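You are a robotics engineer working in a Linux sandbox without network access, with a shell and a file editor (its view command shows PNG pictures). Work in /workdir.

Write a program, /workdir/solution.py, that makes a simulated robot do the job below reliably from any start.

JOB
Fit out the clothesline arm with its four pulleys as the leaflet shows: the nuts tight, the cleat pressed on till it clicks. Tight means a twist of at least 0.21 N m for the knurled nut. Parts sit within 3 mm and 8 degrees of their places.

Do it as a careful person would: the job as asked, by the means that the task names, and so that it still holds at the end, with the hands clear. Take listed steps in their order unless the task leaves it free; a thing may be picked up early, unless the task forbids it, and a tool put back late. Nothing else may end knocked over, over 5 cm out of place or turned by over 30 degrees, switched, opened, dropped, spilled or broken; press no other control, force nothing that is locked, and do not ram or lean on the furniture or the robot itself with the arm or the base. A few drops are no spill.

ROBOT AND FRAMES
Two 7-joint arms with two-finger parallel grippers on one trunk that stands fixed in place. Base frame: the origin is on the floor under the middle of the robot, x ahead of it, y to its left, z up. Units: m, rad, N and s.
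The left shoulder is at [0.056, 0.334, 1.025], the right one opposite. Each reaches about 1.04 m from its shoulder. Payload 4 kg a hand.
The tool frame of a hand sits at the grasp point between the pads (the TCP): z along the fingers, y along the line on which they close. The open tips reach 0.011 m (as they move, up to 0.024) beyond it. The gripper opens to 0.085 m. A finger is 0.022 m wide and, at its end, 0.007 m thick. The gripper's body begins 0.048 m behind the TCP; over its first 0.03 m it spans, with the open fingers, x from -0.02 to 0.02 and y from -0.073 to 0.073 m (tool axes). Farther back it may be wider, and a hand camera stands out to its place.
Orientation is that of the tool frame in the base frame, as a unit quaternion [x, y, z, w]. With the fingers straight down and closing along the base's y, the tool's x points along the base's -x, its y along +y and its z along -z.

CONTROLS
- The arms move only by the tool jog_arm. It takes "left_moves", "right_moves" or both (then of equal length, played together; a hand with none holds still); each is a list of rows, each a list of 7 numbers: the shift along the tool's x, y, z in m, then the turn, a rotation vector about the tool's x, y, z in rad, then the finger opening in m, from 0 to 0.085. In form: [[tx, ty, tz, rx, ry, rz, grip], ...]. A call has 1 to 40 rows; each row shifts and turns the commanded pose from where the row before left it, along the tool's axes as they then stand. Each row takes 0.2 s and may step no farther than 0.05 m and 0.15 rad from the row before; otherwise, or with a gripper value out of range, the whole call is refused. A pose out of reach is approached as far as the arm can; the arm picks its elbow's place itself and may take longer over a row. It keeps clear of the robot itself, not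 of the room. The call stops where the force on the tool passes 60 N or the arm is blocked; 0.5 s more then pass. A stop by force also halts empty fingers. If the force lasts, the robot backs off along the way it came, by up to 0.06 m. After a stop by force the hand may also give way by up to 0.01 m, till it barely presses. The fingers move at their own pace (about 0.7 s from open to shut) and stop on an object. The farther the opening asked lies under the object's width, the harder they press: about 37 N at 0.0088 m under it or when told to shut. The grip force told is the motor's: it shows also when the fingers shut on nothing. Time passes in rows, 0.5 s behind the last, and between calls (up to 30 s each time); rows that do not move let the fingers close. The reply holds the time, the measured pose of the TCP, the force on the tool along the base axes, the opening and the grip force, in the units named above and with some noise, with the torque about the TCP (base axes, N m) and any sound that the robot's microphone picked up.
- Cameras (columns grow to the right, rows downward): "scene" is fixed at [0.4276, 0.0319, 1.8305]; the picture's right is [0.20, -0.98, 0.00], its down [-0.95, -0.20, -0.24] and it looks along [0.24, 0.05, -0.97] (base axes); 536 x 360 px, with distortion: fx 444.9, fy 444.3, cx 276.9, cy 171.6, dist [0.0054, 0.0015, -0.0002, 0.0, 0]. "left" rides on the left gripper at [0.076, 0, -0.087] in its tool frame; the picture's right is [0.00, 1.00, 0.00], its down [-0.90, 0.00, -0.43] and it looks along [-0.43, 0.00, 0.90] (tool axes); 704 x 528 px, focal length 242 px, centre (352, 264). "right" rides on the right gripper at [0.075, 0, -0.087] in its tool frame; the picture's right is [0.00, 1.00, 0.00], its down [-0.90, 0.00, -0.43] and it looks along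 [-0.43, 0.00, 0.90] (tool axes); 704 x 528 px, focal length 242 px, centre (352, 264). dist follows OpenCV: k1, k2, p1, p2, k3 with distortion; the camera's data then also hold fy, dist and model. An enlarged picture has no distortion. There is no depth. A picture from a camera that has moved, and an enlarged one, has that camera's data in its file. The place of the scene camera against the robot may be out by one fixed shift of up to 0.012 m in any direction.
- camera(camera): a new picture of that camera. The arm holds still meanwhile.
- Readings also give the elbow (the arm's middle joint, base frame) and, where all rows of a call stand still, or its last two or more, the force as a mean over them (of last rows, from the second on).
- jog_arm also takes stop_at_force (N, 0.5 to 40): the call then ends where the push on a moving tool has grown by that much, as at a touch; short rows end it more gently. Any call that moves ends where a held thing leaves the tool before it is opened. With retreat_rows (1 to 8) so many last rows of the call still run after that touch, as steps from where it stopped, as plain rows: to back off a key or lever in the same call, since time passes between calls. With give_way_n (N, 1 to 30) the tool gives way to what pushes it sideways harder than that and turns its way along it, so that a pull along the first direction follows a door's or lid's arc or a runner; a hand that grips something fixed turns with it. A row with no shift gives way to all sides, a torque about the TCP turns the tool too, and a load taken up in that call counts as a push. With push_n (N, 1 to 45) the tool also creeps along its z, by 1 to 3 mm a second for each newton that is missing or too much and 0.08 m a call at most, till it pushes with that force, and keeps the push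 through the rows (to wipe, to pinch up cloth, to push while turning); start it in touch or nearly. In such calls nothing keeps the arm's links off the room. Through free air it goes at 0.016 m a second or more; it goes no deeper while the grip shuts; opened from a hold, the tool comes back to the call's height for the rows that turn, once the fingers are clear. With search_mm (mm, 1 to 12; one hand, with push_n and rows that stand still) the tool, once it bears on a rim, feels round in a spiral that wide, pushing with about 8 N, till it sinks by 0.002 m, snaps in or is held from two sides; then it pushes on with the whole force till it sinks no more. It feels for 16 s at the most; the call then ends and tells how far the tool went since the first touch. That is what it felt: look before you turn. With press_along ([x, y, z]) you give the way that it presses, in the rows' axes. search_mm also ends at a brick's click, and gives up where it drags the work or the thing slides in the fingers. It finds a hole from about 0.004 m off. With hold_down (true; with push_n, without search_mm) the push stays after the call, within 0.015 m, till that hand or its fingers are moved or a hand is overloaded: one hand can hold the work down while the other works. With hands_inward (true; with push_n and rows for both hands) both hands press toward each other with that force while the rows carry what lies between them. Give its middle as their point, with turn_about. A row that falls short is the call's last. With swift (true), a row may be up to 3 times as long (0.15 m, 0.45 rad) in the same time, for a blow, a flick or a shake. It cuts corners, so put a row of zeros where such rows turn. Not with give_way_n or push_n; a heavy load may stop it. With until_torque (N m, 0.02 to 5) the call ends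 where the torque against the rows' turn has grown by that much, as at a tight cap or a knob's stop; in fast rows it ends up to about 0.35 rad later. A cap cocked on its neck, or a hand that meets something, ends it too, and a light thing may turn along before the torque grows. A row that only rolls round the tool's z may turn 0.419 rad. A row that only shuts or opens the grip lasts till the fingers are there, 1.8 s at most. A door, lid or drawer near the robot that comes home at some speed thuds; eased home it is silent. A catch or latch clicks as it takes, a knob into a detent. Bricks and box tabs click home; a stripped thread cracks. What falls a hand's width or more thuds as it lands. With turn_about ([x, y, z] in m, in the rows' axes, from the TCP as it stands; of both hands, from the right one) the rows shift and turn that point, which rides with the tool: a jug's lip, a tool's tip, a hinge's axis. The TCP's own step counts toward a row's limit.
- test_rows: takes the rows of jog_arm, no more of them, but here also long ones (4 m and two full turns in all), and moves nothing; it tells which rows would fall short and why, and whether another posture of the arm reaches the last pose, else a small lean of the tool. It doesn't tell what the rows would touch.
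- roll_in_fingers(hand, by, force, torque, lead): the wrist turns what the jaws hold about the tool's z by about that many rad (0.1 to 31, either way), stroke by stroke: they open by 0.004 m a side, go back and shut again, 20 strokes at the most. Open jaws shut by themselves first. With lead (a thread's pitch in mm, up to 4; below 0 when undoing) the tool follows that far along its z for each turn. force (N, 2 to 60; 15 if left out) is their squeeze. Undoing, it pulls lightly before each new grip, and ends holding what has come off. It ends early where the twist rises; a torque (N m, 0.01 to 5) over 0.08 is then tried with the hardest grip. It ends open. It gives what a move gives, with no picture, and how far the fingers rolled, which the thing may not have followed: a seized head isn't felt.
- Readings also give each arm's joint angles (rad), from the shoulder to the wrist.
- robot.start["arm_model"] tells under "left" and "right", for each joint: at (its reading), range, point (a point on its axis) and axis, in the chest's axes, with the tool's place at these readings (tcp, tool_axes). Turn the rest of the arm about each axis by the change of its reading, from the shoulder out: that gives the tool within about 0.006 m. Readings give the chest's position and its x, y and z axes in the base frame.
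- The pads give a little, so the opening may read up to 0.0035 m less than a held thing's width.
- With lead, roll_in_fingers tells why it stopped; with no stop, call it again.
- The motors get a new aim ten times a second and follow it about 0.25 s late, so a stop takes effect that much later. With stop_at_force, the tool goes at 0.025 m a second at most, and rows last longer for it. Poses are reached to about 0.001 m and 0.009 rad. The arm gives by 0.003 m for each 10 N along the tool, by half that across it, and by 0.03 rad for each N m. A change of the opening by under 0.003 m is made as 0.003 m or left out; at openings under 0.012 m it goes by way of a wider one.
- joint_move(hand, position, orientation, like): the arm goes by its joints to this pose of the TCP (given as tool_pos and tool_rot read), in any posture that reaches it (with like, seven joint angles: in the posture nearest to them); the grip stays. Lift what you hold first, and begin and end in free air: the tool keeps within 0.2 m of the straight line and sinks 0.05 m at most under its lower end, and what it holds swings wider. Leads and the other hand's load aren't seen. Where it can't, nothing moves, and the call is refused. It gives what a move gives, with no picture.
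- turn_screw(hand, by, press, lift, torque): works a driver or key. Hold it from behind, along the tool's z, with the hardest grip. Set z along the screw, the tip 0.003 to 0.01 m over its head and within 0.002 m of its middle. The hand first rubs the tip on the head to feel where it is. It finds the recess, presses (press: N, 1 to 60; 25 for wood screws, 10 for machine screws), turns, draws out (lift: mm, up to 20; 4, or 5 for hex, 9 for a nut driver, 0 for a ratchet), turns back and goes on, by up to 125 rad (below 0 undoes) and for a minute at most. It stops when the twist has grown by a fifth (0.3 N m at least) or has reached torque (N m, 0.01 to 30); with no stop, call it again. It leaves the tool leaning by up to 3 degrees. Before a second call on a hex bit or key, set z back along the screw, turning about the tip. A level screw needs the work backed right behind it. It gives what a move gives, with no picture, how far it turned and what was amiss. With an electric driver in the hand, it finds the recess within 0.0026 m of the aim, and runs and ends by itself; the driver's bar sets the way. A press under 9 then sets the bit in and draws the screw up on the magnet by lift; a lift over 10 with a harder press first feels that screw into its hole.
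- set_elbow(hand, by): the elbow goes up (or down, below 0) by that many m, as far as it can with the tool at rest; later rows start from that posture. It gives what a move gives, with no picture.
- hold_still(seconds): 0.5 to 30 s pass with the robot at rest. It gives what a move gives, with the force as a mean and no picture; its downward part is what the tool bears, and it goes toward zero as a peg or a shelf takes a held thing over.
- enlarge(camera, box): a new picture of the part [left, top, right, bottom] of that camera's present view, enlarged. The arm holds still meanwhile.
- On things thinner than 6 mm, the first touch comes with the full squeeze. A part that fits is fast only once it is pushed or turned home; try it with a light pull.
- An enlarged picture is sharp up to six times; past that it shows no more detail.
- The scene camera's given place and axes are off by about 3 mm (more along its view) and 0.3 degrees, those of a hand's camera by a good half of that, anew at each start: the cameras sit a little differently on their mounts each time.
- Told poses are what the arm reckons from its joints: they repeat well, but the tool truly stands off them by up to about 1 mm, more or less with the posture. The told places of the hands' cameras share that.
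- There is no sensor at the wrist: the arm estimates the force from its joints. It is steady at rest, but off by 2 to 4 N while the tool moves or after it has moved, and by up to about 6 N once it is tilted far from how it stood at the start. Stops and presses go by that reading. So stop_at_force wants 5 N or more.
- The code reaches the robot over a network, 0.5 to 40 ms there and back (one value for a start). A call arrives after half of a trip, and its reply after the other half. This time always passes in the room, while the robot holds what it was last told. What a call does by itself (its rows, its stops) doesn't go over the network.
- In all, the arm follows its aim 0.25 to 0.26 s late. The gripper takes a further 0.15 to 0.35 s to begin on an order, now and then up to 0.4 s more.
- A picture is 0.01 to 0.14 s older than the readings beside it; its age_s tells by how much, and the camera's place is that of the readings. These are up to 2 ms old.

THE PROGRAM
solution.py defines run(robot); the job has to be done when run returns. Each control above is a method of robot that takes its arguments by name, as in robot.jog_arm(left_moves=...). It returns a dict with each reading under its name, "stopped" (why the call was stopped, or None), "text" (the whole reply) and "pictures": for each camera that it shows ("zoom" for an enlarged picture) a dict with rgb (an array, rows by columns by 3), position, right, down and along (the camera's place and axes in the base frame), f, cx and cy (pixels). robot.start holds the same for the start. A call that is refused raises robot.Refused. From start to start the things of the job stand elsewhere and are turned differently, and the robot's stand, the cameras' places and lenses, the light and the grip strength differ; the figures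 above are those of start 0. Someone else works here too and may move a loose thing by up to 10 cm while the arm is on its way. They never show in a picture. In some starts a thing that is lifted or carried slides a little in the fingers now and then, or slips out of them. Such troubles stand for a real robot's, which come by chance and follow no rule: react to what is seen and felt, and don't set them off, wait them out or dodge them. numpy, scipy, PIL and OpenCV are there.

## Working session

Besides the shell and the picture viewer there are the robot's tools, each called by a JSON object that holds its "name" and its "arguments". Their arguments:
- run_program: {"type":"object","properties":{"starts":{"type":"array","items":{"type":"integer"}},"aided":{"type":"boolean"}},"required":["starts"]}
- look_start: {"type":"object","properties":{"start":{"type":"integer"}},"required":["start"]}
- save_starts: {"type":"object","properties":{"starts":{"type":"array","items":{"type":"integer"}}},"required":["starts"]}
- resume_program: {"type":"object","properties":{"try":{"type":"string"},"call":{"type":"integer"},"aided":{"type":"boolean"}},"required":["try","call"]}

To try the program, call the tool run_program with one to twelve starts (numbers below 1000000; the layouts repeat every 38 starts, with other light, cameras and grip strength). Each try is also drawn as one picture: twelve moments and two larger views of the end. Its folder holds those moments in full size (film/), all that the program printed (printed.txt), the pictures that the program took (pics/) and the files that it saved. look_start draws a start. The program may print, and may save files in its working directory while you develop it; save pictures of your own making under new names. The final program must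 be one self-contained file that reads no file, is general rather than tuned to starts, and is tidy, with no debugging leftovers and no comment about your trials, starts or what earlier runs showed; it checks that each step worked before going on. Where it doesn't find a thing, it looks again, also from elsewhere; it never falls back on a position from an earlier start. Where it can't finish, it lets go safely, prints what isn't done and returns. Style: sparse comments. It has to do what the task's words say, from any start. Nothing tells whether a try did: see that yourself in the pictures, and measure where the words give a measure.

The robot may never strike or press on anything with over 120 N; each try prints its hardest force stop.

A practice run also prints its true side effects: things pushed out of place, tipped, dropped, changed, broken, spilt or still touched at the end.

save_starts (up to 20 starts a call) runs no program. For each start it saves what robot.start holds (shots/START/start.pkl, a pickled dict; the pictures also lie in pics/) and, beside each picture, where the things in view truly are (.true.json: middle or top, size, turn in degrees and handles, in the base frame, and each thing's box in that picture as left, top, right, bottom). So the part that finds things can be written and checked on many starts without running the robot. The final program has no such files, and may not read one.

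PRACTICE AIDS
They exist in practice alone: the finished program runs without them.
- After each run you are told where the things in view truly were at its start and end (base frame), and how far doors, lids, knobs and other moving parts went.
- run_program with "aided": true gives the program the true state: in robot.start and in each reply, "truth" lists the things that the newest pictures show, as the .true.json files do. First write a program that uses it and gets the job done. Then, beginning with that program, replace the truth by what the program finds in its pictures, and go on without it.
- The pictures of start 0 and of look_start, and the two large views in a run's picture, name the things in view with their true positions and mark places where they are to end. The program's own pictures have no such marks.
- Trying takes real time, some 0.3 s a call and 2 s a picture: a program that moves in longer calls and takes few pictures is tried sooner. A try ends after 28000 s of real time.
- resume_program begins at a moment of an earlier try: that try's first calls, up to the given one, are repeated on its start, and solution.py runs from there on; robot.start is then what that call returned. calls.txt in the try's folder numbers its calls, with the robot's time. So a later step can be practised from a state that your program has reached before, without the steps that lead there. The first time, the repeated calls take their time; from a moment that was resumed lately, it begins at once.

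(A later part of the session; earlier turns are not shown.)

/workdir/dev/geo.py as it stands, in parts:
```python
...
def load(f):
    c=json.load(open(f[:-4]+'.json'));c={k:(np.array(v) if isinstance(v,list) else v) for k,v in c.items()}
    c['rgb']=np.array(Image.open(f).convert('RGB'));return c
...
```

{"name": "run_program", "arguments": {"starts": [0], "aided": true}}

```text
start 0: the program ran to its end; ended at 189 s after 158 calls; force stops 0; side effects: none; picture: runs/005_start0/film.png
truly, at the start (base frame, m): clothesline arm middle [0.703, 0.079, 0.77], turned -93.0 degrees; pulley bush middle [0.613, 0.486, 0.753], turned -86.0 degrees; line pulley middle [0.771, 0.467, 0.751], turned -86.0 degrees; line guard middle [0.731, -0.159, 0.758], turned -85.0 degrees; pulley bush middle [0.617, 0.432, 0.753], turned -86.0 degrees; line pulley middle [0.778, 0.367, 0.751], turned -86.0 degrees; line guard middle [0.735, -0.213, 0.758], turned -85.0 degrees; pulley bush middle [0.621, 0.378, 0.753], turned -86.0 degrees; line pulley middle [0.685, 0.46, 0.751], turned -86.0 degrees; line guard middle [0.739, -0.267, 0.758], turned -85.0 degrees; pulley bush middle [0.625, 0.324, 0.753], turned -86.0 degrees; line pulley middle [0.692, 0.361, 0.751], turned -86.0 degrees; line guard middle [0.744, -0.32, 0.758], turned -85.0 degrees; knurled nut middle [0.648, -0.166, 0.752], turned -85.0 degrees; knurled nut middle [0.652, -0.219, 0.752], turned -85.0 degrees; knurled nut middle [0.657, -0.273, 0.752], turned -85.0 degrees
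truly, at the end (base frame, m): clothesline arm middle [0.703, 0.079, 0.77], turned -93.0 degrees; pulley bush middle [0.613, 0.486, 0.753], turned -86.0 degrees; line pulley middle [0.771, 0.467, 0.751], turned -86.0 degrees; line guard middle [0.731, -0.159, 0.758], turned -85.0 degrees; pulley bush middle [0.617, 0.432, 0.753], turned -86.0 degrees; line pulley middle [0.778, 0.367, 0.751], turned -86.0 degrees; line guard middle [0.735, -0.213, 0.758], turned -85.0 degrees; pulley bush middle [0.621, 0.378, 0.753], turned -86.0 degrees; line pulley middle [0.669, 0.435, 0.751], turned -86.0 degrees; line guard middle [0.739, -0.267, 0.758], turned -85.0 degrees; pulley bush middle [0.625, 0.324, 0.753], turned -86.0 degrees; line pulley middle [0.692, 0.361, 0.751], turned -86.0 degrees; line guard middle [0.744, -0.32, 0.758], turned -85.0 degrees; knurled nut middle [0.648, -0.166, 0.752], turned -85.0 degrees; knurled nut middle [0.652, -0.219, 0.752], turned -85.0 degrees; knurled nut middle [0.657, -0.273, 0.752], turned -85.0 degrees
 -0.3 -0.1] rot [-0.001 -0.001  0.001] F [ 1.5 -1.2 -1.9] [ 0.05  0.21 -0.08] w 0.0853 None 148.8 q [-0.07  1.18 -0.82  0.81  0.77  1.37  1.07] ["right joints allow a turn about the tool's z of: [4.538, -2.094]"]
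right go [ 0.715  -0.213   0.8225] err [-0.5  0.2  0. ] rot [ 0.004 -0.004 -0.008] F [ 0.6  0.4 -1.4] [-0.06  0.13  0.07] w 0.0853 None 155.3 q [ 0.08  1.08 -0.29  0.83  0.27  1.25 -1.88] ["right joints allow a turn about the tool's z of: [1.396, -5.236]"]
right go [ 0.715  -0.213   0.8225] err [-0.6  0.1 -0.4] rot [-0.004  0.004  0.006] F [0.  0.9 0. ] [-0.18 -0.03 -0.1 ] w 0.0853 None 159.4 q [-0.    1.13 -0.56  0.81  0.52  1.32 -0.4 ] ["right joints allow a turn about the tool's z of: [2.967, -3.665]"]
right go [ 0.594 -0.251  0.818] err [-0.1 -0.4 -0.6] rot [ 0.004 -0.003  0.001] F [-0.9 -0.7 -0.7] [-0.01 -0.27 -0.12] w 0.0853 None 162.8 q [ 0.32  0.62  0.18  2.04  1.11 -0.01 -1.32] ["right joints allow a turn about the tool's z of: [5.76, -6.283]"]
right go [ 0.594 -0.251  0.818] err [-0.4 -0.6  1.1] rot [-0.003  0.     0.002] F [ 1.3 -0.3 -1.2] [0.   0.23 0.09] w 0.0853 None 167.1 q [-0.39  1.09 -1.12  1.45  1.    1.24  0.72] ["right joints allow a turn about the tool's z of: [5.236, -2.443]"]
right go [ 0.594 -0.251  0.818] err [-0.4 -0.3 -1.3] rot [ 0.003 -0.003  0.002] F [ 0.8 -1.  -0.1] [ 0.18  0.2  -0.03] w 0.0853 None 173.6 q [-0.11  0.83 -0.45  1.47  0.41  0.93 -2.02] ["right joints allow a turn about the tool's z of: [2.094, -5.585]"]
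right go [ 0.594 -0.251  0.818] err [-0.3 -0.7 -0.6] rot [-0.006  0.    -0.004] F [ 0.2 -1.5 -1.6] [-0.03  0.06 -0.14] w 0.0853 None 177.7 q [-0.28  0.95 -0.83  1.45  0.75  1.08 -0.7 ] ["right joints allow a turn about the tool's z of: [3.665, -4.014]"]
right go [ 0.6594 -0.0858  0.828 ] err [-0.1  0.3 -0.3] rot [-0.004  0.007  0.001] F [-0.4 -1.4 -0.2] [-0.11 -0.18  0.13] w 0.0853 None 180.2 q [ 0.2   0.85 -0.5   1.58  1.18  0.64 -1.4 ] ["right joints allow a turn about the tool's z of: [3.491, -4.538]"]
right go [ 0.6943 -0.1208  0.828 ] err [-0.4 -0.9  0.2] rot [0.004 0.004 0.004] F [ 0.3 -0.4 -1.3] [-0.16  0.24  0.08] w 0.0853 None 184.4 q [ 0.02  1.28 -1.17  0.78  1.08  1.51  0.85] ["right joints allow a turn about the tool's z of: [4.189, -2.269]"]
right go [ 0.6594 -0.0858  0.828 ] err [0.5 0.2 0.6] rot [-0.006 -0.006 -0.006] F [ 0.8 -0.9 -0.4] [-0.01  0.14 -0.03] w 0.0853 None 188.5 q [ 0.07  1.18 -0.99  0.92  0.91  1.39 -0.82] ["right joints allow a turn about the tool's z of: [2.967, -3.84]"]
```

```bash
cd /workdir; ls runs/005_start0; df -h /workdir | tail -1; python3 - <<'E'
import pickle,numpy as np
from PIL import Image
log=pickle.load(open('runs/005_start0/log.pkl','rb'))
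def sheet(es,out,cols,sc):
    ims=[Image.fromarray(e['pic']['rgb']) for e in es];w,h=int(704*sc),int(528*sc)
    M=Image.new('RGB',(w*cols,h*((len(ims)+cols-1)//cols)))
    for k,i in enumerate(ims): M.paste(i.resize((w,h),Image.LANCZOS),(k%cols*w,k//cols*h))
    M.save(out)
sheet([e for e in log if e['tag'] in('stud','studz','arm','armz')],'/tmp/a.png',5,0.5)
sheet([e for e in log if e['tag'] in('bush','guard','cleat','peg')]+[e for e in log if e['tag']=='nut'][:6],'/tmp/b.png',5,0.5)
for e in log[:3]:
    c=e['pic'];print(e['R'].T@(c['position']-e['p']),e['R'].T@c['along'],e['R'].T@c['right'],c['f'],c['cx'],c['cy'],c['rgb'].shape)
E
```

```text
calls.txt
film
film.png
log.pkl
pics
printed.txt
solution.py
/dev/vda        252G  1.6G   80G   2% /
[ 7.42169429e-02  9.08084817e-05 -8.67676042e-02] [-4.31501098e-01  8.87289797e-04  9.02063609e-01] [-6.31265295e-04  9.99988565e-01 -1.23736431e-03] 1224.3 359.6 193.1 (528, 704, 3)
[ 0.07478167 -0.00109163 -0.0867237 ] [-4.32692794e-01 -6.02023127e-04  9.01547533e-01] [-2.46870255e-05  1.00002398e+00  7.03197162e-04] 1215.5 352.0 191.1 (528, 704, 3)
[ 0.0758293  -0.00124817 -0.08675183] [-0.43029308 -0.00166239  0.90266239] [-9.66036068e-05  1.00000180e+00  1.69819660e-03] 1215.5 352.0 191.1 (528, 704, 3)
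```

View /tmp/a.png

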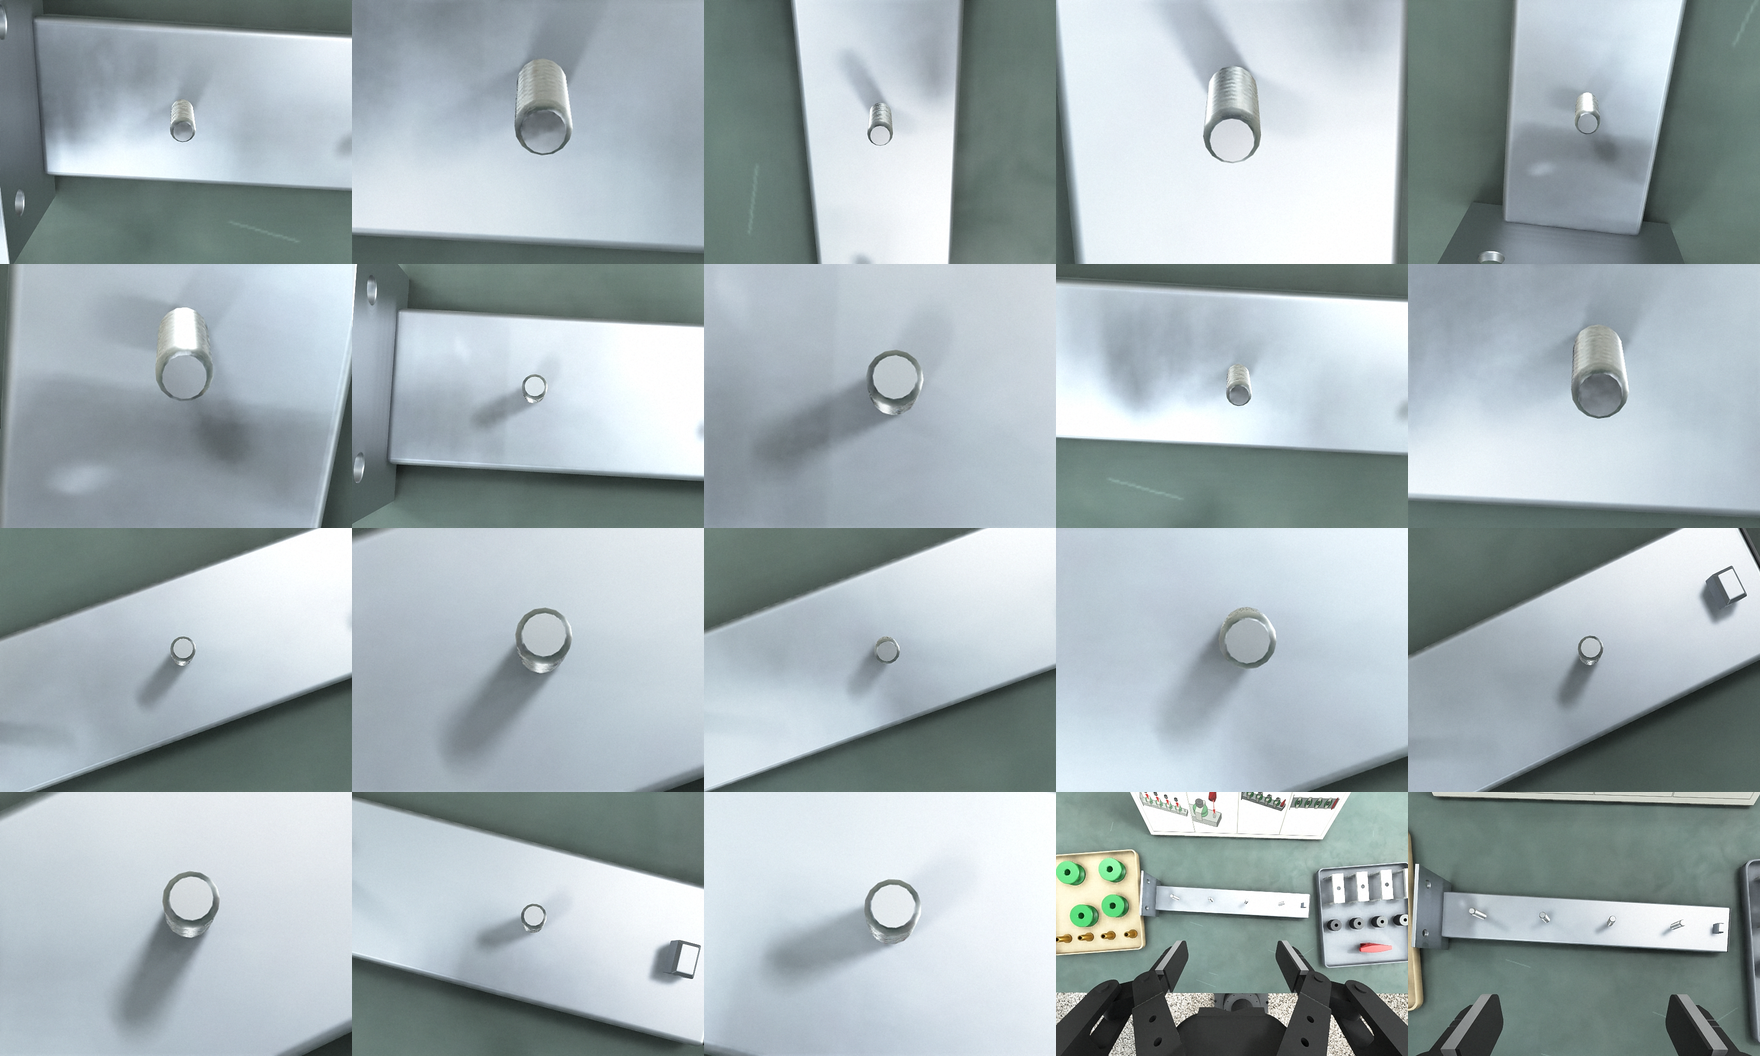

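View /tmp/b.png

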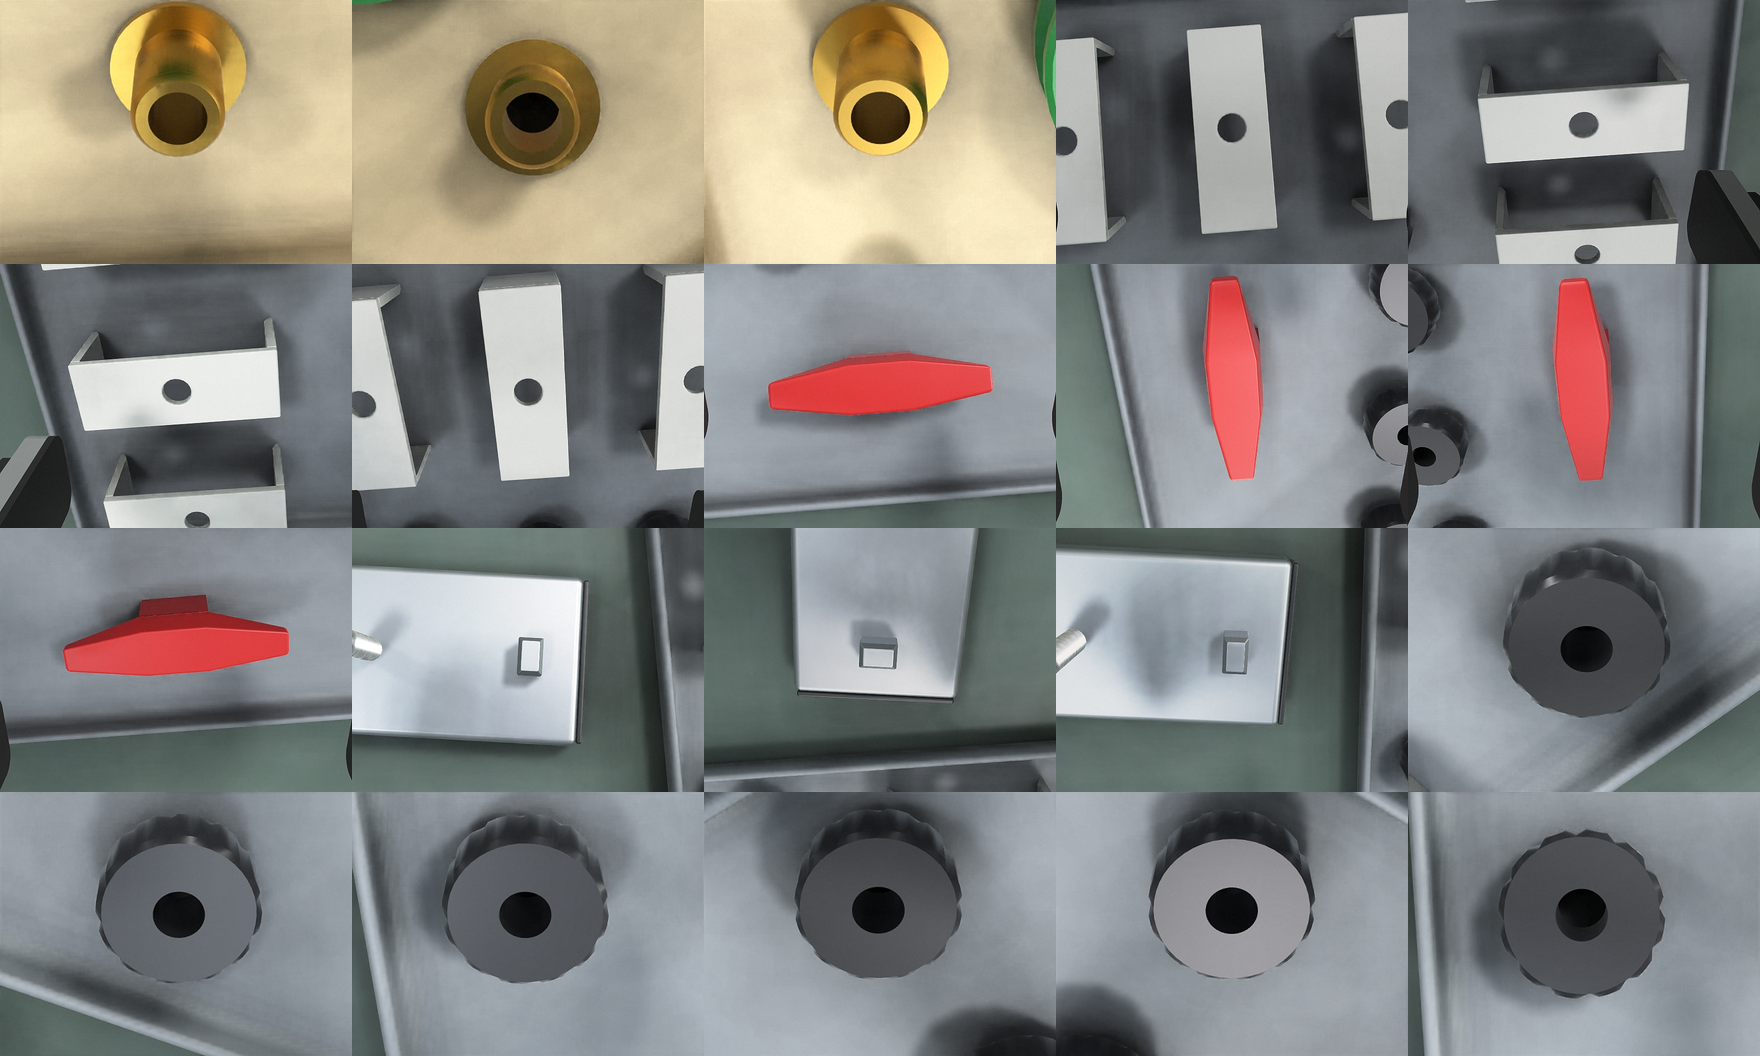

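```bash
cd /workdir; python3 - <<'E'
import pickle,numpy as np
from scipy.spatial.transform import Rotation as Rot
np.set_printoptions(precision=2,suppress=True,linewidth=200)
log=pickle.load(open('runs/005_start0/log.pkl','rb'))
for side in('left','right'):
    es=[e for e in log if e['side']==side]
    A=np.vstack([np.hstack([e['R'],np.eye(3)]) for e in es]);b=np.concatenate([e['pic']['position']-e['p'] for e in es])
    x=np.linalg.lstsq(A,b,rcond=None)[0];print(side,x*1e3,'rms',np.std(A@x-b)*1e3)
    C=[np.array([e['pic'][k] for k in('right','down','along')]).T for e in es]
    M=Rot.from_matrix([e['R'].T@c for e,c in zip(es,C)]).mean().as_matrix()
    b=np.concatenate([Rot.from_matrix(c@M.T@e['R'].T).as_rotvec() for e,c in zip(es,C)])
    y=np.linalg.lstsq(A,b,rcond=None)[0];print(y*1e3,'rms',np.std(A@y-b)*1e3,np.std(b)*1e3);print(np.round(M,4).tolist())
    for e,c in list(zip(es,C))[:12]: print(e['tag'],e['R'].T@(e['pic']['position']-e['p'])*1e3,Rot.from_matrix(e['R'].T@c@M.T).as_rotvec()*1e3,e['q'],[t['centre'] for t in e['truth'] if t['name']=='line pulley'])
E
grep -n "tool_rot" runs/005_start0/printed.txt | head -3
```

```text
left [ 75.46   0.   -86.85   0.6    1.13  -0.03] rms 0.15921492281457655
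[-1.28  0.43 -1.43  2.38  0.47 -1.05] rms 0.747713001472159 1.1505847941262708
[[-0.0009, -0.9025, -0.4306], [1.0, -0.0002, -0.0018], [0.0016, -0.4306, 0.9025]]
cal [ 74.22   0.09 -86.77] [-2.81 -1.01 -0.32] [-0.47  1.1  -0.69  1.    0.65  1.23  2.06] [[0.771, 0.467, 0.751], [0.778, 0.367, 0.751], [0.669, 0.435, 0.751], [0.692, 0.361, 0.751]]
cal [ 74.78  -1.09 -86.72] [-0.9  -2.32 -0.88] [-0.39  1.05 -0.46  0.99  0.43  1.18  1.08] [[0.771, 0.467, 0.751], [0.778, 0.367, 0.751], [0.669, 0.435, 0.751], [0.692, 0.361, 0.751]]
cal [ 75.83  -1.25 -86.75] [ 0.19  0.36 -0.84] [-0.31  1.02 -0.25  1.    0.23  1.15  0.08] [[0.771, 0.467, 0.751], [0.778, 0.367, 0.751], [0.669, 0.435, 0.751], [0.692, 0.361, 0.751]]
cal [ 76.81   0.13 -86.72] [0.78 1.56 0.38] [-0.2   1.    0.01  1.02 -0.01  1.12 -0.89] [[0.771, 0.467, 0.751], [0.778, 0.367, 0.751], [0.669, 0.435, 0.751], [0.692, 0.361, 0.751]]
cal [ 75.9    1.23 -86.54] [-3.46  1.74 -0.42] [-0.1   1.01  0.27  1.   -0.25  1.16 -1.85] [[0.771, 0.467, 0.751], [0.778, 0.367, 0.751], [0.669, 0.435, 0.751], [0.692, 0.361, 0.751]]
cal [ 76.05  -0.99 -86.61] [ 1.09 -0.85  1.01] [-0.48  0.82 -0.34  1.67  0.48  0.21 -0.15] [[0.771, 0.467, 0.751], [0.778, 0.367, 0.751], [0.669, 0.435, 0.751], [0.692, 0.361, 0.751]]
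cal [ 74.67  -1.2  -87.3 ] [-0.44 -1.25  0.57] [-0.88  1.23 -1.08  1.21  0.61  0.96  1.03] [[0.771, 0.467, 0.751], [0.778, 0.367, 0.751], [0.669, 0.435, 0.751], [0.692, 0.361, 0.751]]
cal [ 76.42  -0.21 -86.39] [-1.03  3.11  0.42] [ 0.24  0.89  0.43  1.49  0.17  0.53 -1.13] [[0.771, 0.467, 0.751], [0.778, 0.367, 0.751], [0.669, 0.435, 0.751], [0.692, 0.361, 0.751]]
cal [ 76.27  -0.97 -87.25] [ 1.95 -0.78 -1.16] [-0.19  1.42 -0.15  0.11  0.2   1.91  0.18] [[0.771, 0.467, 0.751], [0.778, 0.367, 0.751], [0.669, 0.435, 0.751], [0.692, 0.361, 0.751]]
cal [ 76.1   -1.13 -86.8 ] [ 2.34 -0.59 -1.06] [-0.28  0.95 -0.21  0.94  0.18  1.27  0.11] [[0.771, 0.467, 0.751], [0.778, 0.367, 0.751], [0.669, 0.435, 0.751], [0.692, 0.361, 0.751]]
cal [ 75.68  -0.81 -86.55] [1.11 1.39 1.27] [-0.45  0.72 -0.31  1.56  0.21  0.47  0.09] [[0.771, 0.467, 0.751], [0.778, 0.367, 0.751], [0.669, 0.435, 0.751], [0.692, 0.361, 0.751]]
bush [ 76.25  -0.92 -87.1 ] [ 2.63 -1.25 -0.18] [-0.31  0.85 -0.23  1.36  0.21  0.95  0.03] [[0.771, 0.467, 0.751], [0.778, 0.367, 0.751], [0.669, 0.435, 0.751], [0.692, 0.361, 0.751]]
right [ 75.02  -0.06 -87.38  -0.02   0.3    0.15] rms 0.14367878908530038
[-1.08 -0.08  0.01  2.17  0.04  0.24] rms 0.7279096787525023 1.1740515281156827
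[[-0.0008, -0.9027, -0.4303], [1.0, -0.0003, -0.0013], [0.001, -0.4303, 0.9027]]
nut [ 74.64   0.04 -87.6 ] [-3.34 -2.13 -1.66] [ 0.46  0.94  0.41  1.18 -0.36  1.09 -2.24] [[0.771, 0.467, 0.751], [0.778, 0.367, 0.751], [0.669, 0.435, 0.751], [0.692, 0.361, 0.751]]
nut [ 74.46  -0.12 -87.3 ] [ 1.17 -2.79 -0.49] [ 0.34  0.93  0.15  1.15 -0.13  1.08 -1.28] [[0.771, 0.467, 0.751], [0.778, 0.367, 0.751], [0.669, 0.435, 0.751], [0.692, 0.361, 0.751]]
nut [ 75.25  -0.38 -87.5 ] [ 1.42 -1.17  0.08] [ 0.22  0.93 -0.11  1.15  0.1   1.06 -0.34] [[0.771, 0.467, 0.751], [0.778, 0.367, 0.751], [0.669, 0.435, 0.751], [0.692, 0.361, 0.751]]
nut [ 75.34  -0.28 -87.53] [-0.35  1.5   0.31] [ 0.1   0.96 -0.36  1.15  0.34  1.09  0.62] [[0.771, 0.467, 0.751], [0.778, 0.367, 0.751], [0.669, 0.435, 0.751], [0.692, 0.361, 0.751]]
nut [ 75.28  -0.05 -87.47] [-3.14  2.95  0.44] [-0.01  1.01 -0.63  1.15  0.58  1.15  1.58] [[0.771, 0.467, 0.751], [0.778, 0.367, 0.751], [0.669, 0.435, 0.751], [0.692, 0.361, 0.751]]
nut [ 75.16  -0.3  -87.55] [1.6  0.33 1.25] [ 0.52  0.74  0.26  1.77 -0.03  0.18 -0.34] [[0.771, 0.467, 0.751], [0.778, 0.367, 0.751], [0.669, 0.435, 0.751], [0.692, 0.361, 0.751]]
nut [ 74.82  -0.21 -87.86] [-1.39 -1.67  1.  ] [ 0.93  1.06  0.87  1.33 -0.29  0.9  -1.27] [[0.771, 0.467, 0.751], [0.778, 0.367, 0.751], [0.669, 0.435, 0.751], [0.692, 0.361, 0.751]]
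nut [ 75.35  -0.37 -87.5 ] [ 0.36  1.23 -0.77] [-0.33  0.93 -0.71  1.59  0.35  0.46  0.65] [[0.771, 0.467, 0.751], [0.778, 0.367, 0.751], [0.669, 0.435, 0.751], [0.692, 0.361, 0.751]]
nut [ 75.15  -0.13 -87.53] [ 0.32 -0.42  0.18] [ 0.19  1.21 -0.18  0.59  0.09  1.65 -0.28] [[0.771, 0.467, 0.751], [0.778, 0.367, 0.751], [0.669, 0.435, 0.751], [0.692, 0.361, 0.751]]
nut [ 75.2  -0.3 -87.4] [ 0.75 -0.01 -0.42] [ 0.19  0.87 -0.17  1.1   0.14  1.19 -0.36] [[0.771, 0.467, 0.751], [0.778, 0.367, 0.751], [0.669, 0.435, 0.751], [0.692, 0.361, 0.751]]
guard [ 75.33  -0.51 -87.58] [0.44 0.21 0.59] [ 0.12  0.81 -0.16  1.57  0.67  0.35 -0.8 ] [[0.771, 0.467, 0.751], [0.778, 0.367, 0.751], [0.669, 0.435, 0.751], [0.692, 0.361, 0.751]]
guard [ 75.35   0.   -87.61] [-1.2   1.59 -0.37] [-0.07  1.18 -0.82  0.81  0.77  1.38  1.07] [[0.771, 0.467, 0.751], [0.778, 0.367, 0.751], [0.669, 0.435, 0.751], [0.692, 0.361, 0.751]]
```

```bash
cd /workdir; cat > dev/v0.py <<'E'
import numpy as np, cv2
from scipy.spatial.transform import Rotation as Rot
from scipy import ndimage, optimize
np.set_printoptions(precision=2,suppress=True,linewidth=200)
class View:
    def __init__(s,pic,pos=None,rot=None):
        s.rgb=pic['rgb'];s.img=cv2.GaussianBlur(np.sqrt(pic['rgb'].astype(np.float32)/255+0.01),(0,0),1.0)
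        s.pos=np.array(pic['position']) if pos is None else pos
        s.rot=np.array([pic[k] for k in('right','down','along')]).T if rot is None else rot
        s.f=pic['f'];s.c=np.array([pic['cx'],pic['cy']])
    def project(s,P):
        d=(np.asarray(P)-s.pos)@s.rot
        return s.c+s.f*d[...,:2]/d[...,2:]
    def at(s,uv):
        uv=uv.astype(np.float32)
        return cv2.remap(s.img,uv[...,0],uv[...,1],cv2.INTER_LINEAR,borderMode=cv2.BORDER_REPLICATE)
    def plan(s,c,half,z,res):
        n=int(half/res);g=np.arange(-n,n+1)*res
        P=np.stack(np.broadcast_arrays(c[0]-g[:,None],c[1]-g[None,:],z),-1)
        uv=s.project(P).astype(np.float32)
        return cv2.remap(s.rgb,uv[...,0],uv[...,1],cv2.INTER_LINEAR)
def circle(r,z=0,n=60):
    a=np.arange(n)*2*np.pi/n
    return np.c_[r*np.cos(a),r*np.sin(a),np.full(n,z)],np.c_[-np.sin(a),np.cos(a),np.zeros(n)]
def edges(v,P,T,reach):
    uv=v.project(P);t=v.project(P+T*1e-4)-uv;t/=np.linalg.norm(t,axis=1)[:,None];n=np.c_[t[:,1],-t[:,0]]
    k=max(3,int(reach*v.f/np.linalg.norm(P.mean(0)-v.pos)))
    s=np.arange(-k-1,k+2)
    prof=sum(v.at(uv[:,None]+s[None,:,None]*n[:,None]+j*t[:,None]) for j in(-2,0,2))/3
    g=np.linalg.norm(prof[:,2:]-prof[:,:-2],axis=2)
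    i=np.argmax((g*np.exp(-0.5*(s[1:-1]/k)**2))[:,1:-1],1)+1;r=np.arange(len(P))
    a,b,c=g[r,i-1],g[r,i],g[r,i+1]
    off=s[1:-1][i]+np.clip(0.5*(a-c)/np.minimum(a-2*b+c,-1e-6),-1,1)
    return uv+off[:,None]*n,n,b
def fit(v,P,T,c,free=(0,1),reaches=(0.002,0.001,0.0005)):
    c=np.array(c,float);free=list(free)
    for reach in reaches:
        q,n,w=edges(v,P+c,T,reach);w=np.minimum(w/np.median(w),1)
        def res(x):
            d=c.copy();d[free]+=x;return w*np.sum((v.project(P+d)-q)*n,1)
        o=optimize.least_squares(res,np.zeros(len(free)),loss='cauchy',x_scale=1e-3,f_scale=max(0.5,reach*1500))
        c[free]+=o.x
    return c,q,n,w,o.fun
def cat(*m): return np.vstack([a for a,b in m]),np.vstack([b for a,b in m])
def sheet(ims,out,cols,sc=1):
    h=max(i.shape[0] for i in ims);w=max(i.shape[1] for i in ims)
    M=np.zeros((h*((len(ims)+cols-1)//cols),w*cols,3),np.uint8)
    for k,i in enumerate(ims): M[k//cols*h:k//cols*h+i.shape[0],k%cols*w:k%cols*w+i.shape[1]]=i
    cv2.imwrite(out,cv2.resize(M,None,fx=sc,fy=sc,interpolation=cv2.INTER_AREA)[...,::-1])
E
cat > dev/t1.py <<'E'
import pickle,sys
from v0 import *
log=pickle.load(open('../runs/005_start0/log.pkl','rb'))
def dark_centre(v,c,r):
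    im=v.plan(c,0.045,c[2],0.0002).astype(np.float32).sum(2);im[im==0]=300
    k=int(r/0.0002);y,x=np.mgrid[-2*k:2*k+1,-2*k:2*k+1];d=np.hypot(x,y)/k
    K=((d>1.1)&(d<1.5))/((d>1.1)&(d<1.5)).sum()-(d<.9)/(d<.9).sum()
    s=cv2.filter2D(np.log(im+20),-1,K);i,j=np.unravel_index(s.argmax(),s.shape)
    return np.array([c[0]-(i-225)*2e-4,c[1]-(j-225)*2e-4,c[2]])
obs={}
for tag,c0,r,dz in(('nut',[0.648,-0.166,0.76],0.00425,0),):
    O=[]
    for e in log:
        if e['tag']!=tag: continue
        v=View(e['pic']);c=dark_centre(v,np.array(c0),r)
        P,T=circle(r);c,q,n,w,f=fit(v,P,T,c,(0,1,2))
        P2,T2=circle(0.0128);c2,q2,n2,w2,f2=fit(v,P2,T2,c,(0,1,2),(0.0008,0.0005,0.0003))
        print(c*1e3,np.std(f),c2*1e3,np.std(f2))
        O.append((e,v,(q,n,w),(q2,n2,w2)))
    for mode in('told','tool'):
        def cam(e,v,x):
            if mode=='told':
                R=Rot.from_rotvec(x[11:14]).as_matrix()@v.rot@Rot.from_rotvec(x[3:6]).as_matrix();return v.pos+e['R']@x[:3],R
            M=np.array([[0,-.9026,-.4304],[1,0,0],[0,-.4304,.9026]])
            return e['p']+e['R']@(x[:3]+[.0755,0,-.087]),e['R']@M@Rot.from_rotvec(x[3:6]).as_matrix()
        def res(x,split=False):
            out=[]
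            for e,v,a,b in O:
                u=View.__new__(View);u.f,u.c=v.f,v.c+x[14]*0;u.pos,u.rot=cam(e,v,x);o=[]
                for (q,n,w),rr in((a,x[9]),(b,x[10])):
                    o.append(w*np.sum((u.project(circle(rr)[0]+x[6:9])-q)*n,1)/v.f*np.linalg.norm(u.pos-x[6:9])*1e3)
                out.append(np.concatenate(o))
            return out if split else np.concatenate(out+[x[11:]*10])
        x0=np.r_[np.zeros(6),c0,r,.0128,0,0,0,0]
        o=optimize.least_squares(res,x0,x_scale=1e-3,loss='soft_l1',f_scale=0.2);print(mode,o.x*1e3,[round(float(np.sqrt(np.mean(r**2))),2) for r in res(o.x,1)])
E
cd dev; python3 t1.py
```

```text
[ 646.6  -167.07  762.7 ] 0.05280908651417479 [ 646.82 -166.79  762.05] 0.9499647220208419
[ 649.01 -166.7   762.5 ] 0.06054594510281964 [ 648.82 -166.33  761.7 ] 0.36676805940305246
[ 650.35 -164.42  762.45] 0.06587196098880496 [ 650.1  -164.44  762.01] 1.0575812101269904
[ 648.48 -162.66  762.25] 0.08973655667021836 [ 648.33 -162.94  761.65] 0.8561239258243303
[ 645.96 -163.27  761.95] 0.04707232881306106 [ 646.1  -163.46  761.48] 0.13928674374080086
[ 649.51 -164.61  763.49] 0.5017078423486472 [ 649.4  -164.61  762.61] 0.3617588904894412
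[ 648.81 -165.97  763.74] 0.33817781323452245 [ 648.74 -165.87  762.77] 0.5137569690561484
[ 644.72 -167.94  710.78] 1.5350594164460742 [ 644.83 -167.81  710.11] 1.4041102103750858
[ 650.5  -164.66  761.71] 0.03955265525263913 [ 650.08 -164.66  761.21] 0.4443793576976619
[ 649.99 -164.41  763.26] 0.04582491896561052 [ 650.92 -164.58  766.37] 1.169186548721965
told [  -5.25   -1.88    0.48   14.45    6.94  -21.83  647.55 -165.72  762.4     4.18   12.57   -5.72    1.03   15.62    0.  ] [0.07, 0.08, 0.12, 0.15, 0.06, 0.08, 0.09, 2.09, 0.05, 0.25]
tool [  -6.37    0.23   -0.03   18.62    0.63    5.96  647.8  -165.58  762.37    4.17   12.53    0.      0.      0.      0.  ] [0.11, 0.14, 0.09, 0.07, 0.04, 0.06, 0.11, 2.15, 0.1, 0.26]
```

```bash
cd /workdir/dev; cat > t1.py <<'E'
import pickle,sys
from v0 import *
log=pickle.load(open('../runs/005_start0/log.pkl','rb'))
ims=[]
for tag,c0,r,r2,dz in(('nut',[0.648,-0.165,0.762],0.00425,0.0126,0),('cal',[0.669,0.436,0.757],0.0073,0.027,0)):
    O=[]
    for e in log:
        if e['tag']!=tag: continue
        v=View(e['pic']);c=np.array(c0)
        if tag=='nut':
            c=fit(v,*circle(r),c,(0,1),(0.004,0.003,0.002))[0]
        else:
            c=fit(v,*circle(r),c,(0,1),(0.005,0.003,0.002))[0]
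        P,T=circle(r);c,q,n,w,f=fit(v,P,T,c,(0,1,2),(0.001,0.0005))
        P2,T2=circle(r2,dz);c2,q2,n2,w2,f2=fit(v,P2,T2,c,(0,1,2),(0.0008,0.0005,0.0003))
        print(c*1e3,np.std(f),c2*1e3,np.std(f2))
        im=v.rgb.copy()
        for p in np.r_[q,q2]: cv2.circle(im,(int(p[0]+.5),int(p[1]+.5)),2,(255,0,0),-1)
        ims.append(im)
        if np.std(f)<1: O.append((e,v,(q,n,w),(q2,n2,w2)))
    if not O: continue
    for mode in('told','toldB','tool'):
        def cam(e,v,x):
            if mode[:4]=='told':
                R=Rot.from_rotvec(x[11:14]*(mode=='toldB')).as_matrix()@v.rot@Rot.from_rotvec(x[3:6]).as_matrix();return v.pos+e['R']@x[:3],R
            M=np.array([[0,-.9026,-.4304],[1,0,0],[0,-.4304,.9026]])
            return e['p']+e['R']@(x[:3]+[.0755,0,-.087]),e['R']@M@Rot.from_rotvec(x[3:6]).as_matrix()
        def res(x,split=False):
            out=[]
            for e,v,a,b in O:
                u=View.__new__(View);u.f,u.c=v.f,v.c;u.pos,u.rot=cam(e,v,x);o=[]
                for (q,n,w),rr,k in((a,x[9],1),(b,x[10],0.5)):
                    o.append(k*w*np.sum((u.project(circle(rr,x[14]*(k<1))[0]+x[6:9])-q)*n,1)/v.f*np.linalg.norm(u.pos-x[6:9])*1e3)
                out.append(np.concatenate(o))
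            return out if split else np.concatenate(out+[x[11:]*10])
        x0=np.r_[np.zeros(6),c0,r,r2,0,0,0,0]
        o=optimize.least_squares(res,x0,x_scale=1e-3,loss='soft_l1',f_scale=0.1);print(mode,o.x*1e3,[round(float(np.sqrt(np.mean(r[:60]**2))),2) for r in res(o.x,1)])
sheet(ims,'/tmp/a.png',6,0.4)
E
python3 t1.py
```

```text
[ 646.6  -167.07  762.7 ] 0.052450561823173134 [ 646.14 -167.73  764.23] 0.953316574788171
[ 649.01 -166.69  762.49] 0.057875488324994284 [ 649.35 -167.36  763.91] 0.3674328910076069
[ 650.35 -164.42  762.45] 0.06525782869521461 [ 651.25 -164.46  764.21] 0.9864207817636681
[ 648.48 -162.66  762.26] 0.09004713122054865 [ 648.85 -161.94  763.83] 0.8597810979620709
[ 645.95 -163.27  761.97] 0.047878297487637604 [ 645.42 -162.56  763.68] 0.13915147662855404
[ 649.51 -164.61  763.49] 0.5083804337584713 [ 649.76 -164.63  765.19] 0.4315122985498919
[ 648.81 -165.98  763.75] 0.3380580266813719 [ 648.93 -166.18  765.37] 0.565059729352616
[ 648.24 -163.3   763.84] 0.20086107746341947 [ 648.37 -163.11  765.5 ] 0.5650462170530488
[ 650.52 -164.66  761.73] 0.04094802038694513 [ 651.57 -164.67  763.01] 0.4466924393968034
[ 649.99 -164.41  763.26] 0.04483616908295254 [ 652.04 -164.6   769.36] 1.1704409709516883
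told [   0.27   -0.04   -1.25   -2.79    2.35   -0.5   647.72 -164.82  759.48    4.38   13.17    0.      0.      0.      0.08] [0.09, 0.14, 0.12, 0.04, 0.13, 0.17, 0.06, 0.06, 0.08, 0.02]
toldB [   0.12   -3.13   -1.58   -1.65   12.42  -28.14  647.42 -165.31  759.53    4.39   13.2    -3.15    1.53   17.64    0.08] [0.02, 0.09, 0.1, 0.1, 0.07, 0.15, 0.03, 0.11, 0.02, 0.02]
tool [   0.33    0.08   -2.77   -1.27    1.48    3.47  647.78 -165.54  758.94    4.42   13.3     0.      0.      0.      0.08] [0.06, 0.15, 0.06, 0.04, 0.07, 0.08, 0.07, 0.07, 0.13, 0.03]
[666.06 432.11 762.94] 0.6692012294047796 [666.48 432.7  760.93] 0.3293354990689716
[671.34 432.1  762.24] 0.11185759579983783 [671.61 431.53 762.87] 0.7975105893645136
[673.71 436.67 761.91] 0.06863762125241814 [673.12 436.52 760.95] 0.19713318598108828
[671.1  440.88 761.63] 0.08322882137862121 [670.83 440.4  760.87] 0.14627779185255038
[664.67 443.4  767.56] 1.190785337908402 [664.86 442.22 765.55] 1.2977992912654366
[671.35 436.6  763.94] 0.12627804844546286 [671.28 436.59 762.17] 0.7021082957318888
[670.31 434.65 764.01] 0.4566080304312778 [670.18 434.58 763.2 ] 0.5338815496215444
[671.65 439.11 767.  ] 1.4275862017217966 [670.89 438.85 765.31] 0.8843427885487175
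[675.17 436.63 760.48] 0.14521558703873277 [674.79 436.49 760.13] 0.46674288396934055
[673.83 436.64 762.15] 0.08805568400080133 [673.31 436.5  760.98] 0.5493550499014345
[671.84 436.71 763.82] 0.2827208457682296 [671.76 436.69 762.02] 0.6510572088400143
told [ -3.24  -0.31   3.34  -4.51   2.56  -0.26 668.74 436.11 756.96   7.42  27.31   0.     0.     0.    -0.02] [0.13, 0.02, 0.13, 0.09, 0.04, 0.07, 0.05, 0.04, 0.05]
toldB [ -3.32   0.08   3.43  -4.8   -0.39  -0.6  668.99 435.61 757.13   7.41  27.26  -3.32  -1.14   1.9   -0.06] [0.09, 0.02, 0.13, 0.03, 0.03, 0.06, 0.06, 0.03, 0.05]
tool [ -4.52   0.16   3.53  -0.2   -1.29  -1.46 668.39 434.92 757.83   7.35  27.04   0.     0.     0.    -0.07] [0.1, 0.02, 0.09, 0.02, 0.02, 0.14, 0.1, 0.07, 0.09]
```

View /tmp/a.png

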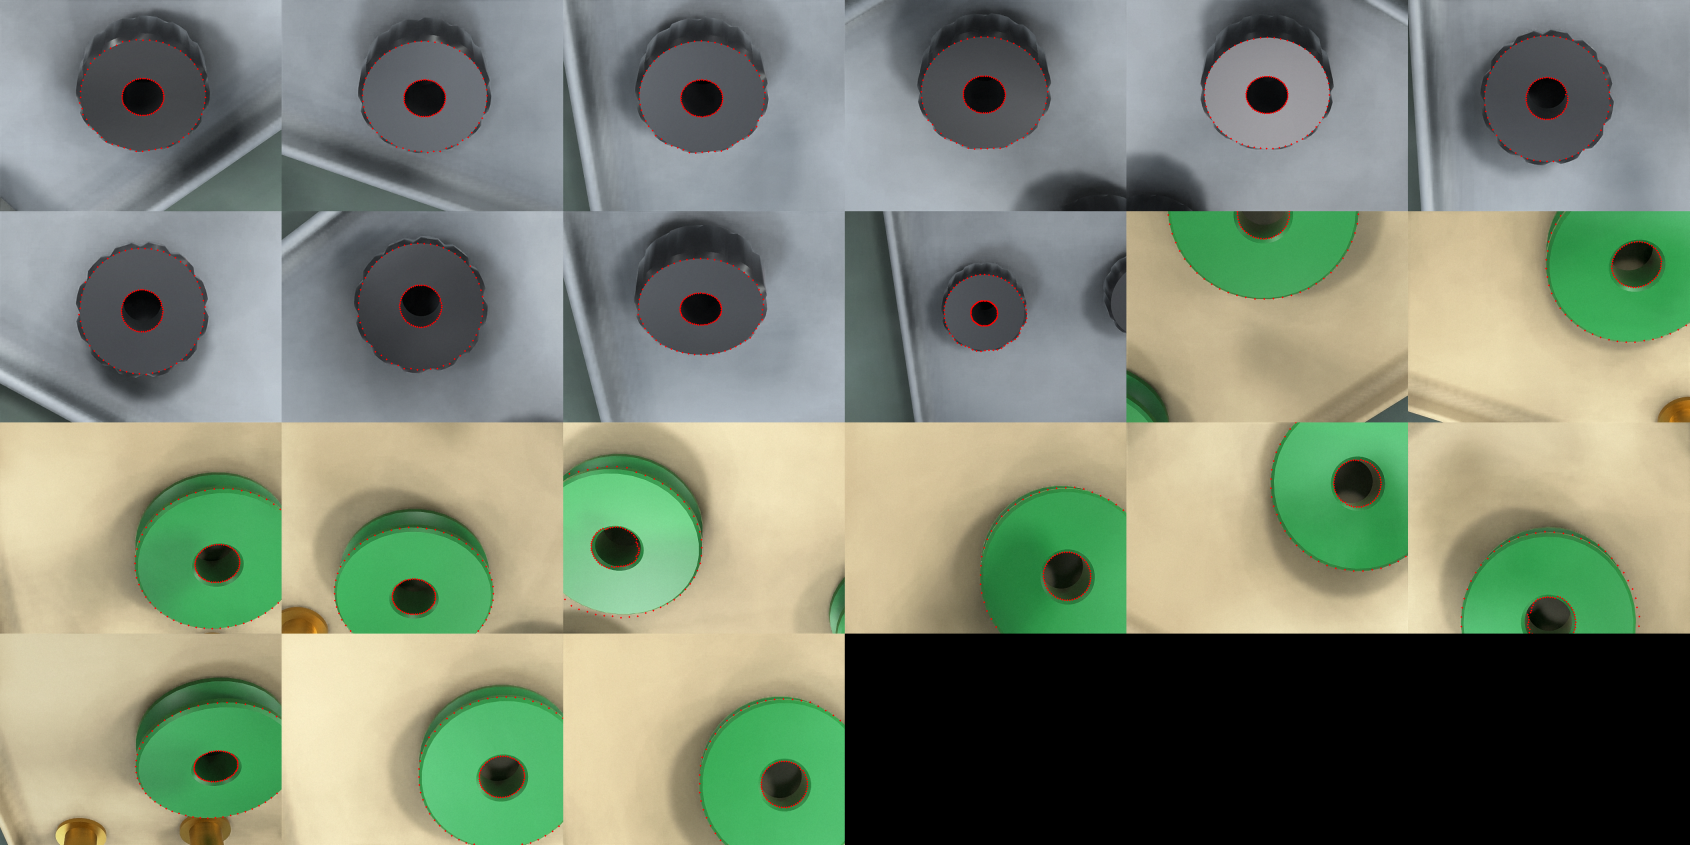

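```bash
cd /workdir/dev; cat > t2.py <<'E'
import pickle
from v0 import *
ims=[]
for s in range(8):
    d=pickle.load(open(f'../shots/{s}/start.pkl','rb'))
    for side in('left','right'):
        c=d['pictures'][side];im=c['rgb']
        g=im.astype(float).mean(2)
        # knuckle screw holes
        out=[]
        for (u,v) in((195,455),(510,455),(205,500),(500,500)):
            w=cv2.GaussianBlur(g,(0,0),3)[v-25:v+25,u-25:u+25];i,j=np.unravel_index(w.argmin(),w.shape);out.append((int(u-25+j),int(v-25+i)))
        print(s,side,out,Rot.from_quat(d[side+'_tool_rot']).as_matrix().T@(c['position']-d[side+'_tool_pos'])*1e3)
        ims.append(np.clip(im[280:528,140:564].astype(float)**0.6*9,0,255).astype(np.uint8))
sheet(ims,'/tmp/a.png',4,1)
E
python3 t2.py
```

```text
0 left [(194, 453), (509, 455), (203, 500), (497, 500)] [ 74.9   1.  -87.3]
0 right [(219, 477), (491, 438), (222, 476), (480, 477)] [ 75.    0.2 -87.1]
1 left [(219, 475), (489, 437), (222, 475), (477, 475)] [ 75.9  -0.9 -86.9]
1 right [(219, 479), (488, 443), (222, 481), (476, 482)] [ 75.32  -0.4  -87.55]
2 left [(213, 441), (491, 442), (225, 480), (480, 481)] [ 74.4   0.8 -87.2]
2 right [(213, 447), (500, 446), (225, 487), (489, 486)] [ 75.    0.1 -87.3]
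3 left [(218, 479), (490, 441), (218, 481), (478, 481)] [ 75.9   0.4 -87. ]
3 right [(195, 459), (489, 430), (212, 524), (506, 512)] [ 75.33  -0.1  -87.15]
4 left [(217, 436), (534, 430), (228, 475), (475, 475)] [ 74.17   0.   -87.15]
4 right [(209, 449), (498, 449), (221, 490), (488, 491)] [ 74.8    0.22 -87.6 ]
5 left [(219, 430), (534, 430), (201, 524), (498, 514)] [ 73.5   -0.15 -86.8 ]
5 right [(200, 447), (493, 447), (212, 488), (480, 487)] [ 74.9   0.2 -87.4]
6 left [(210, 444), (498, 445), (222, 485), (487, 486)] [ 74.03   0.85 -87.25]
6 right [(210, 447), (496, 448), (222, 487), (485, 488)] [ 74.9    0.35 -87.6 ]
7 left [(203, 450), (496, 450), (214, 492), (485, 493)] [ 75.1    0.95 -87.1 ]
7 right [(199, 455), (496, 456), (210, 498), (485, 500)] [ 75.1   0.1 -87.6]
```

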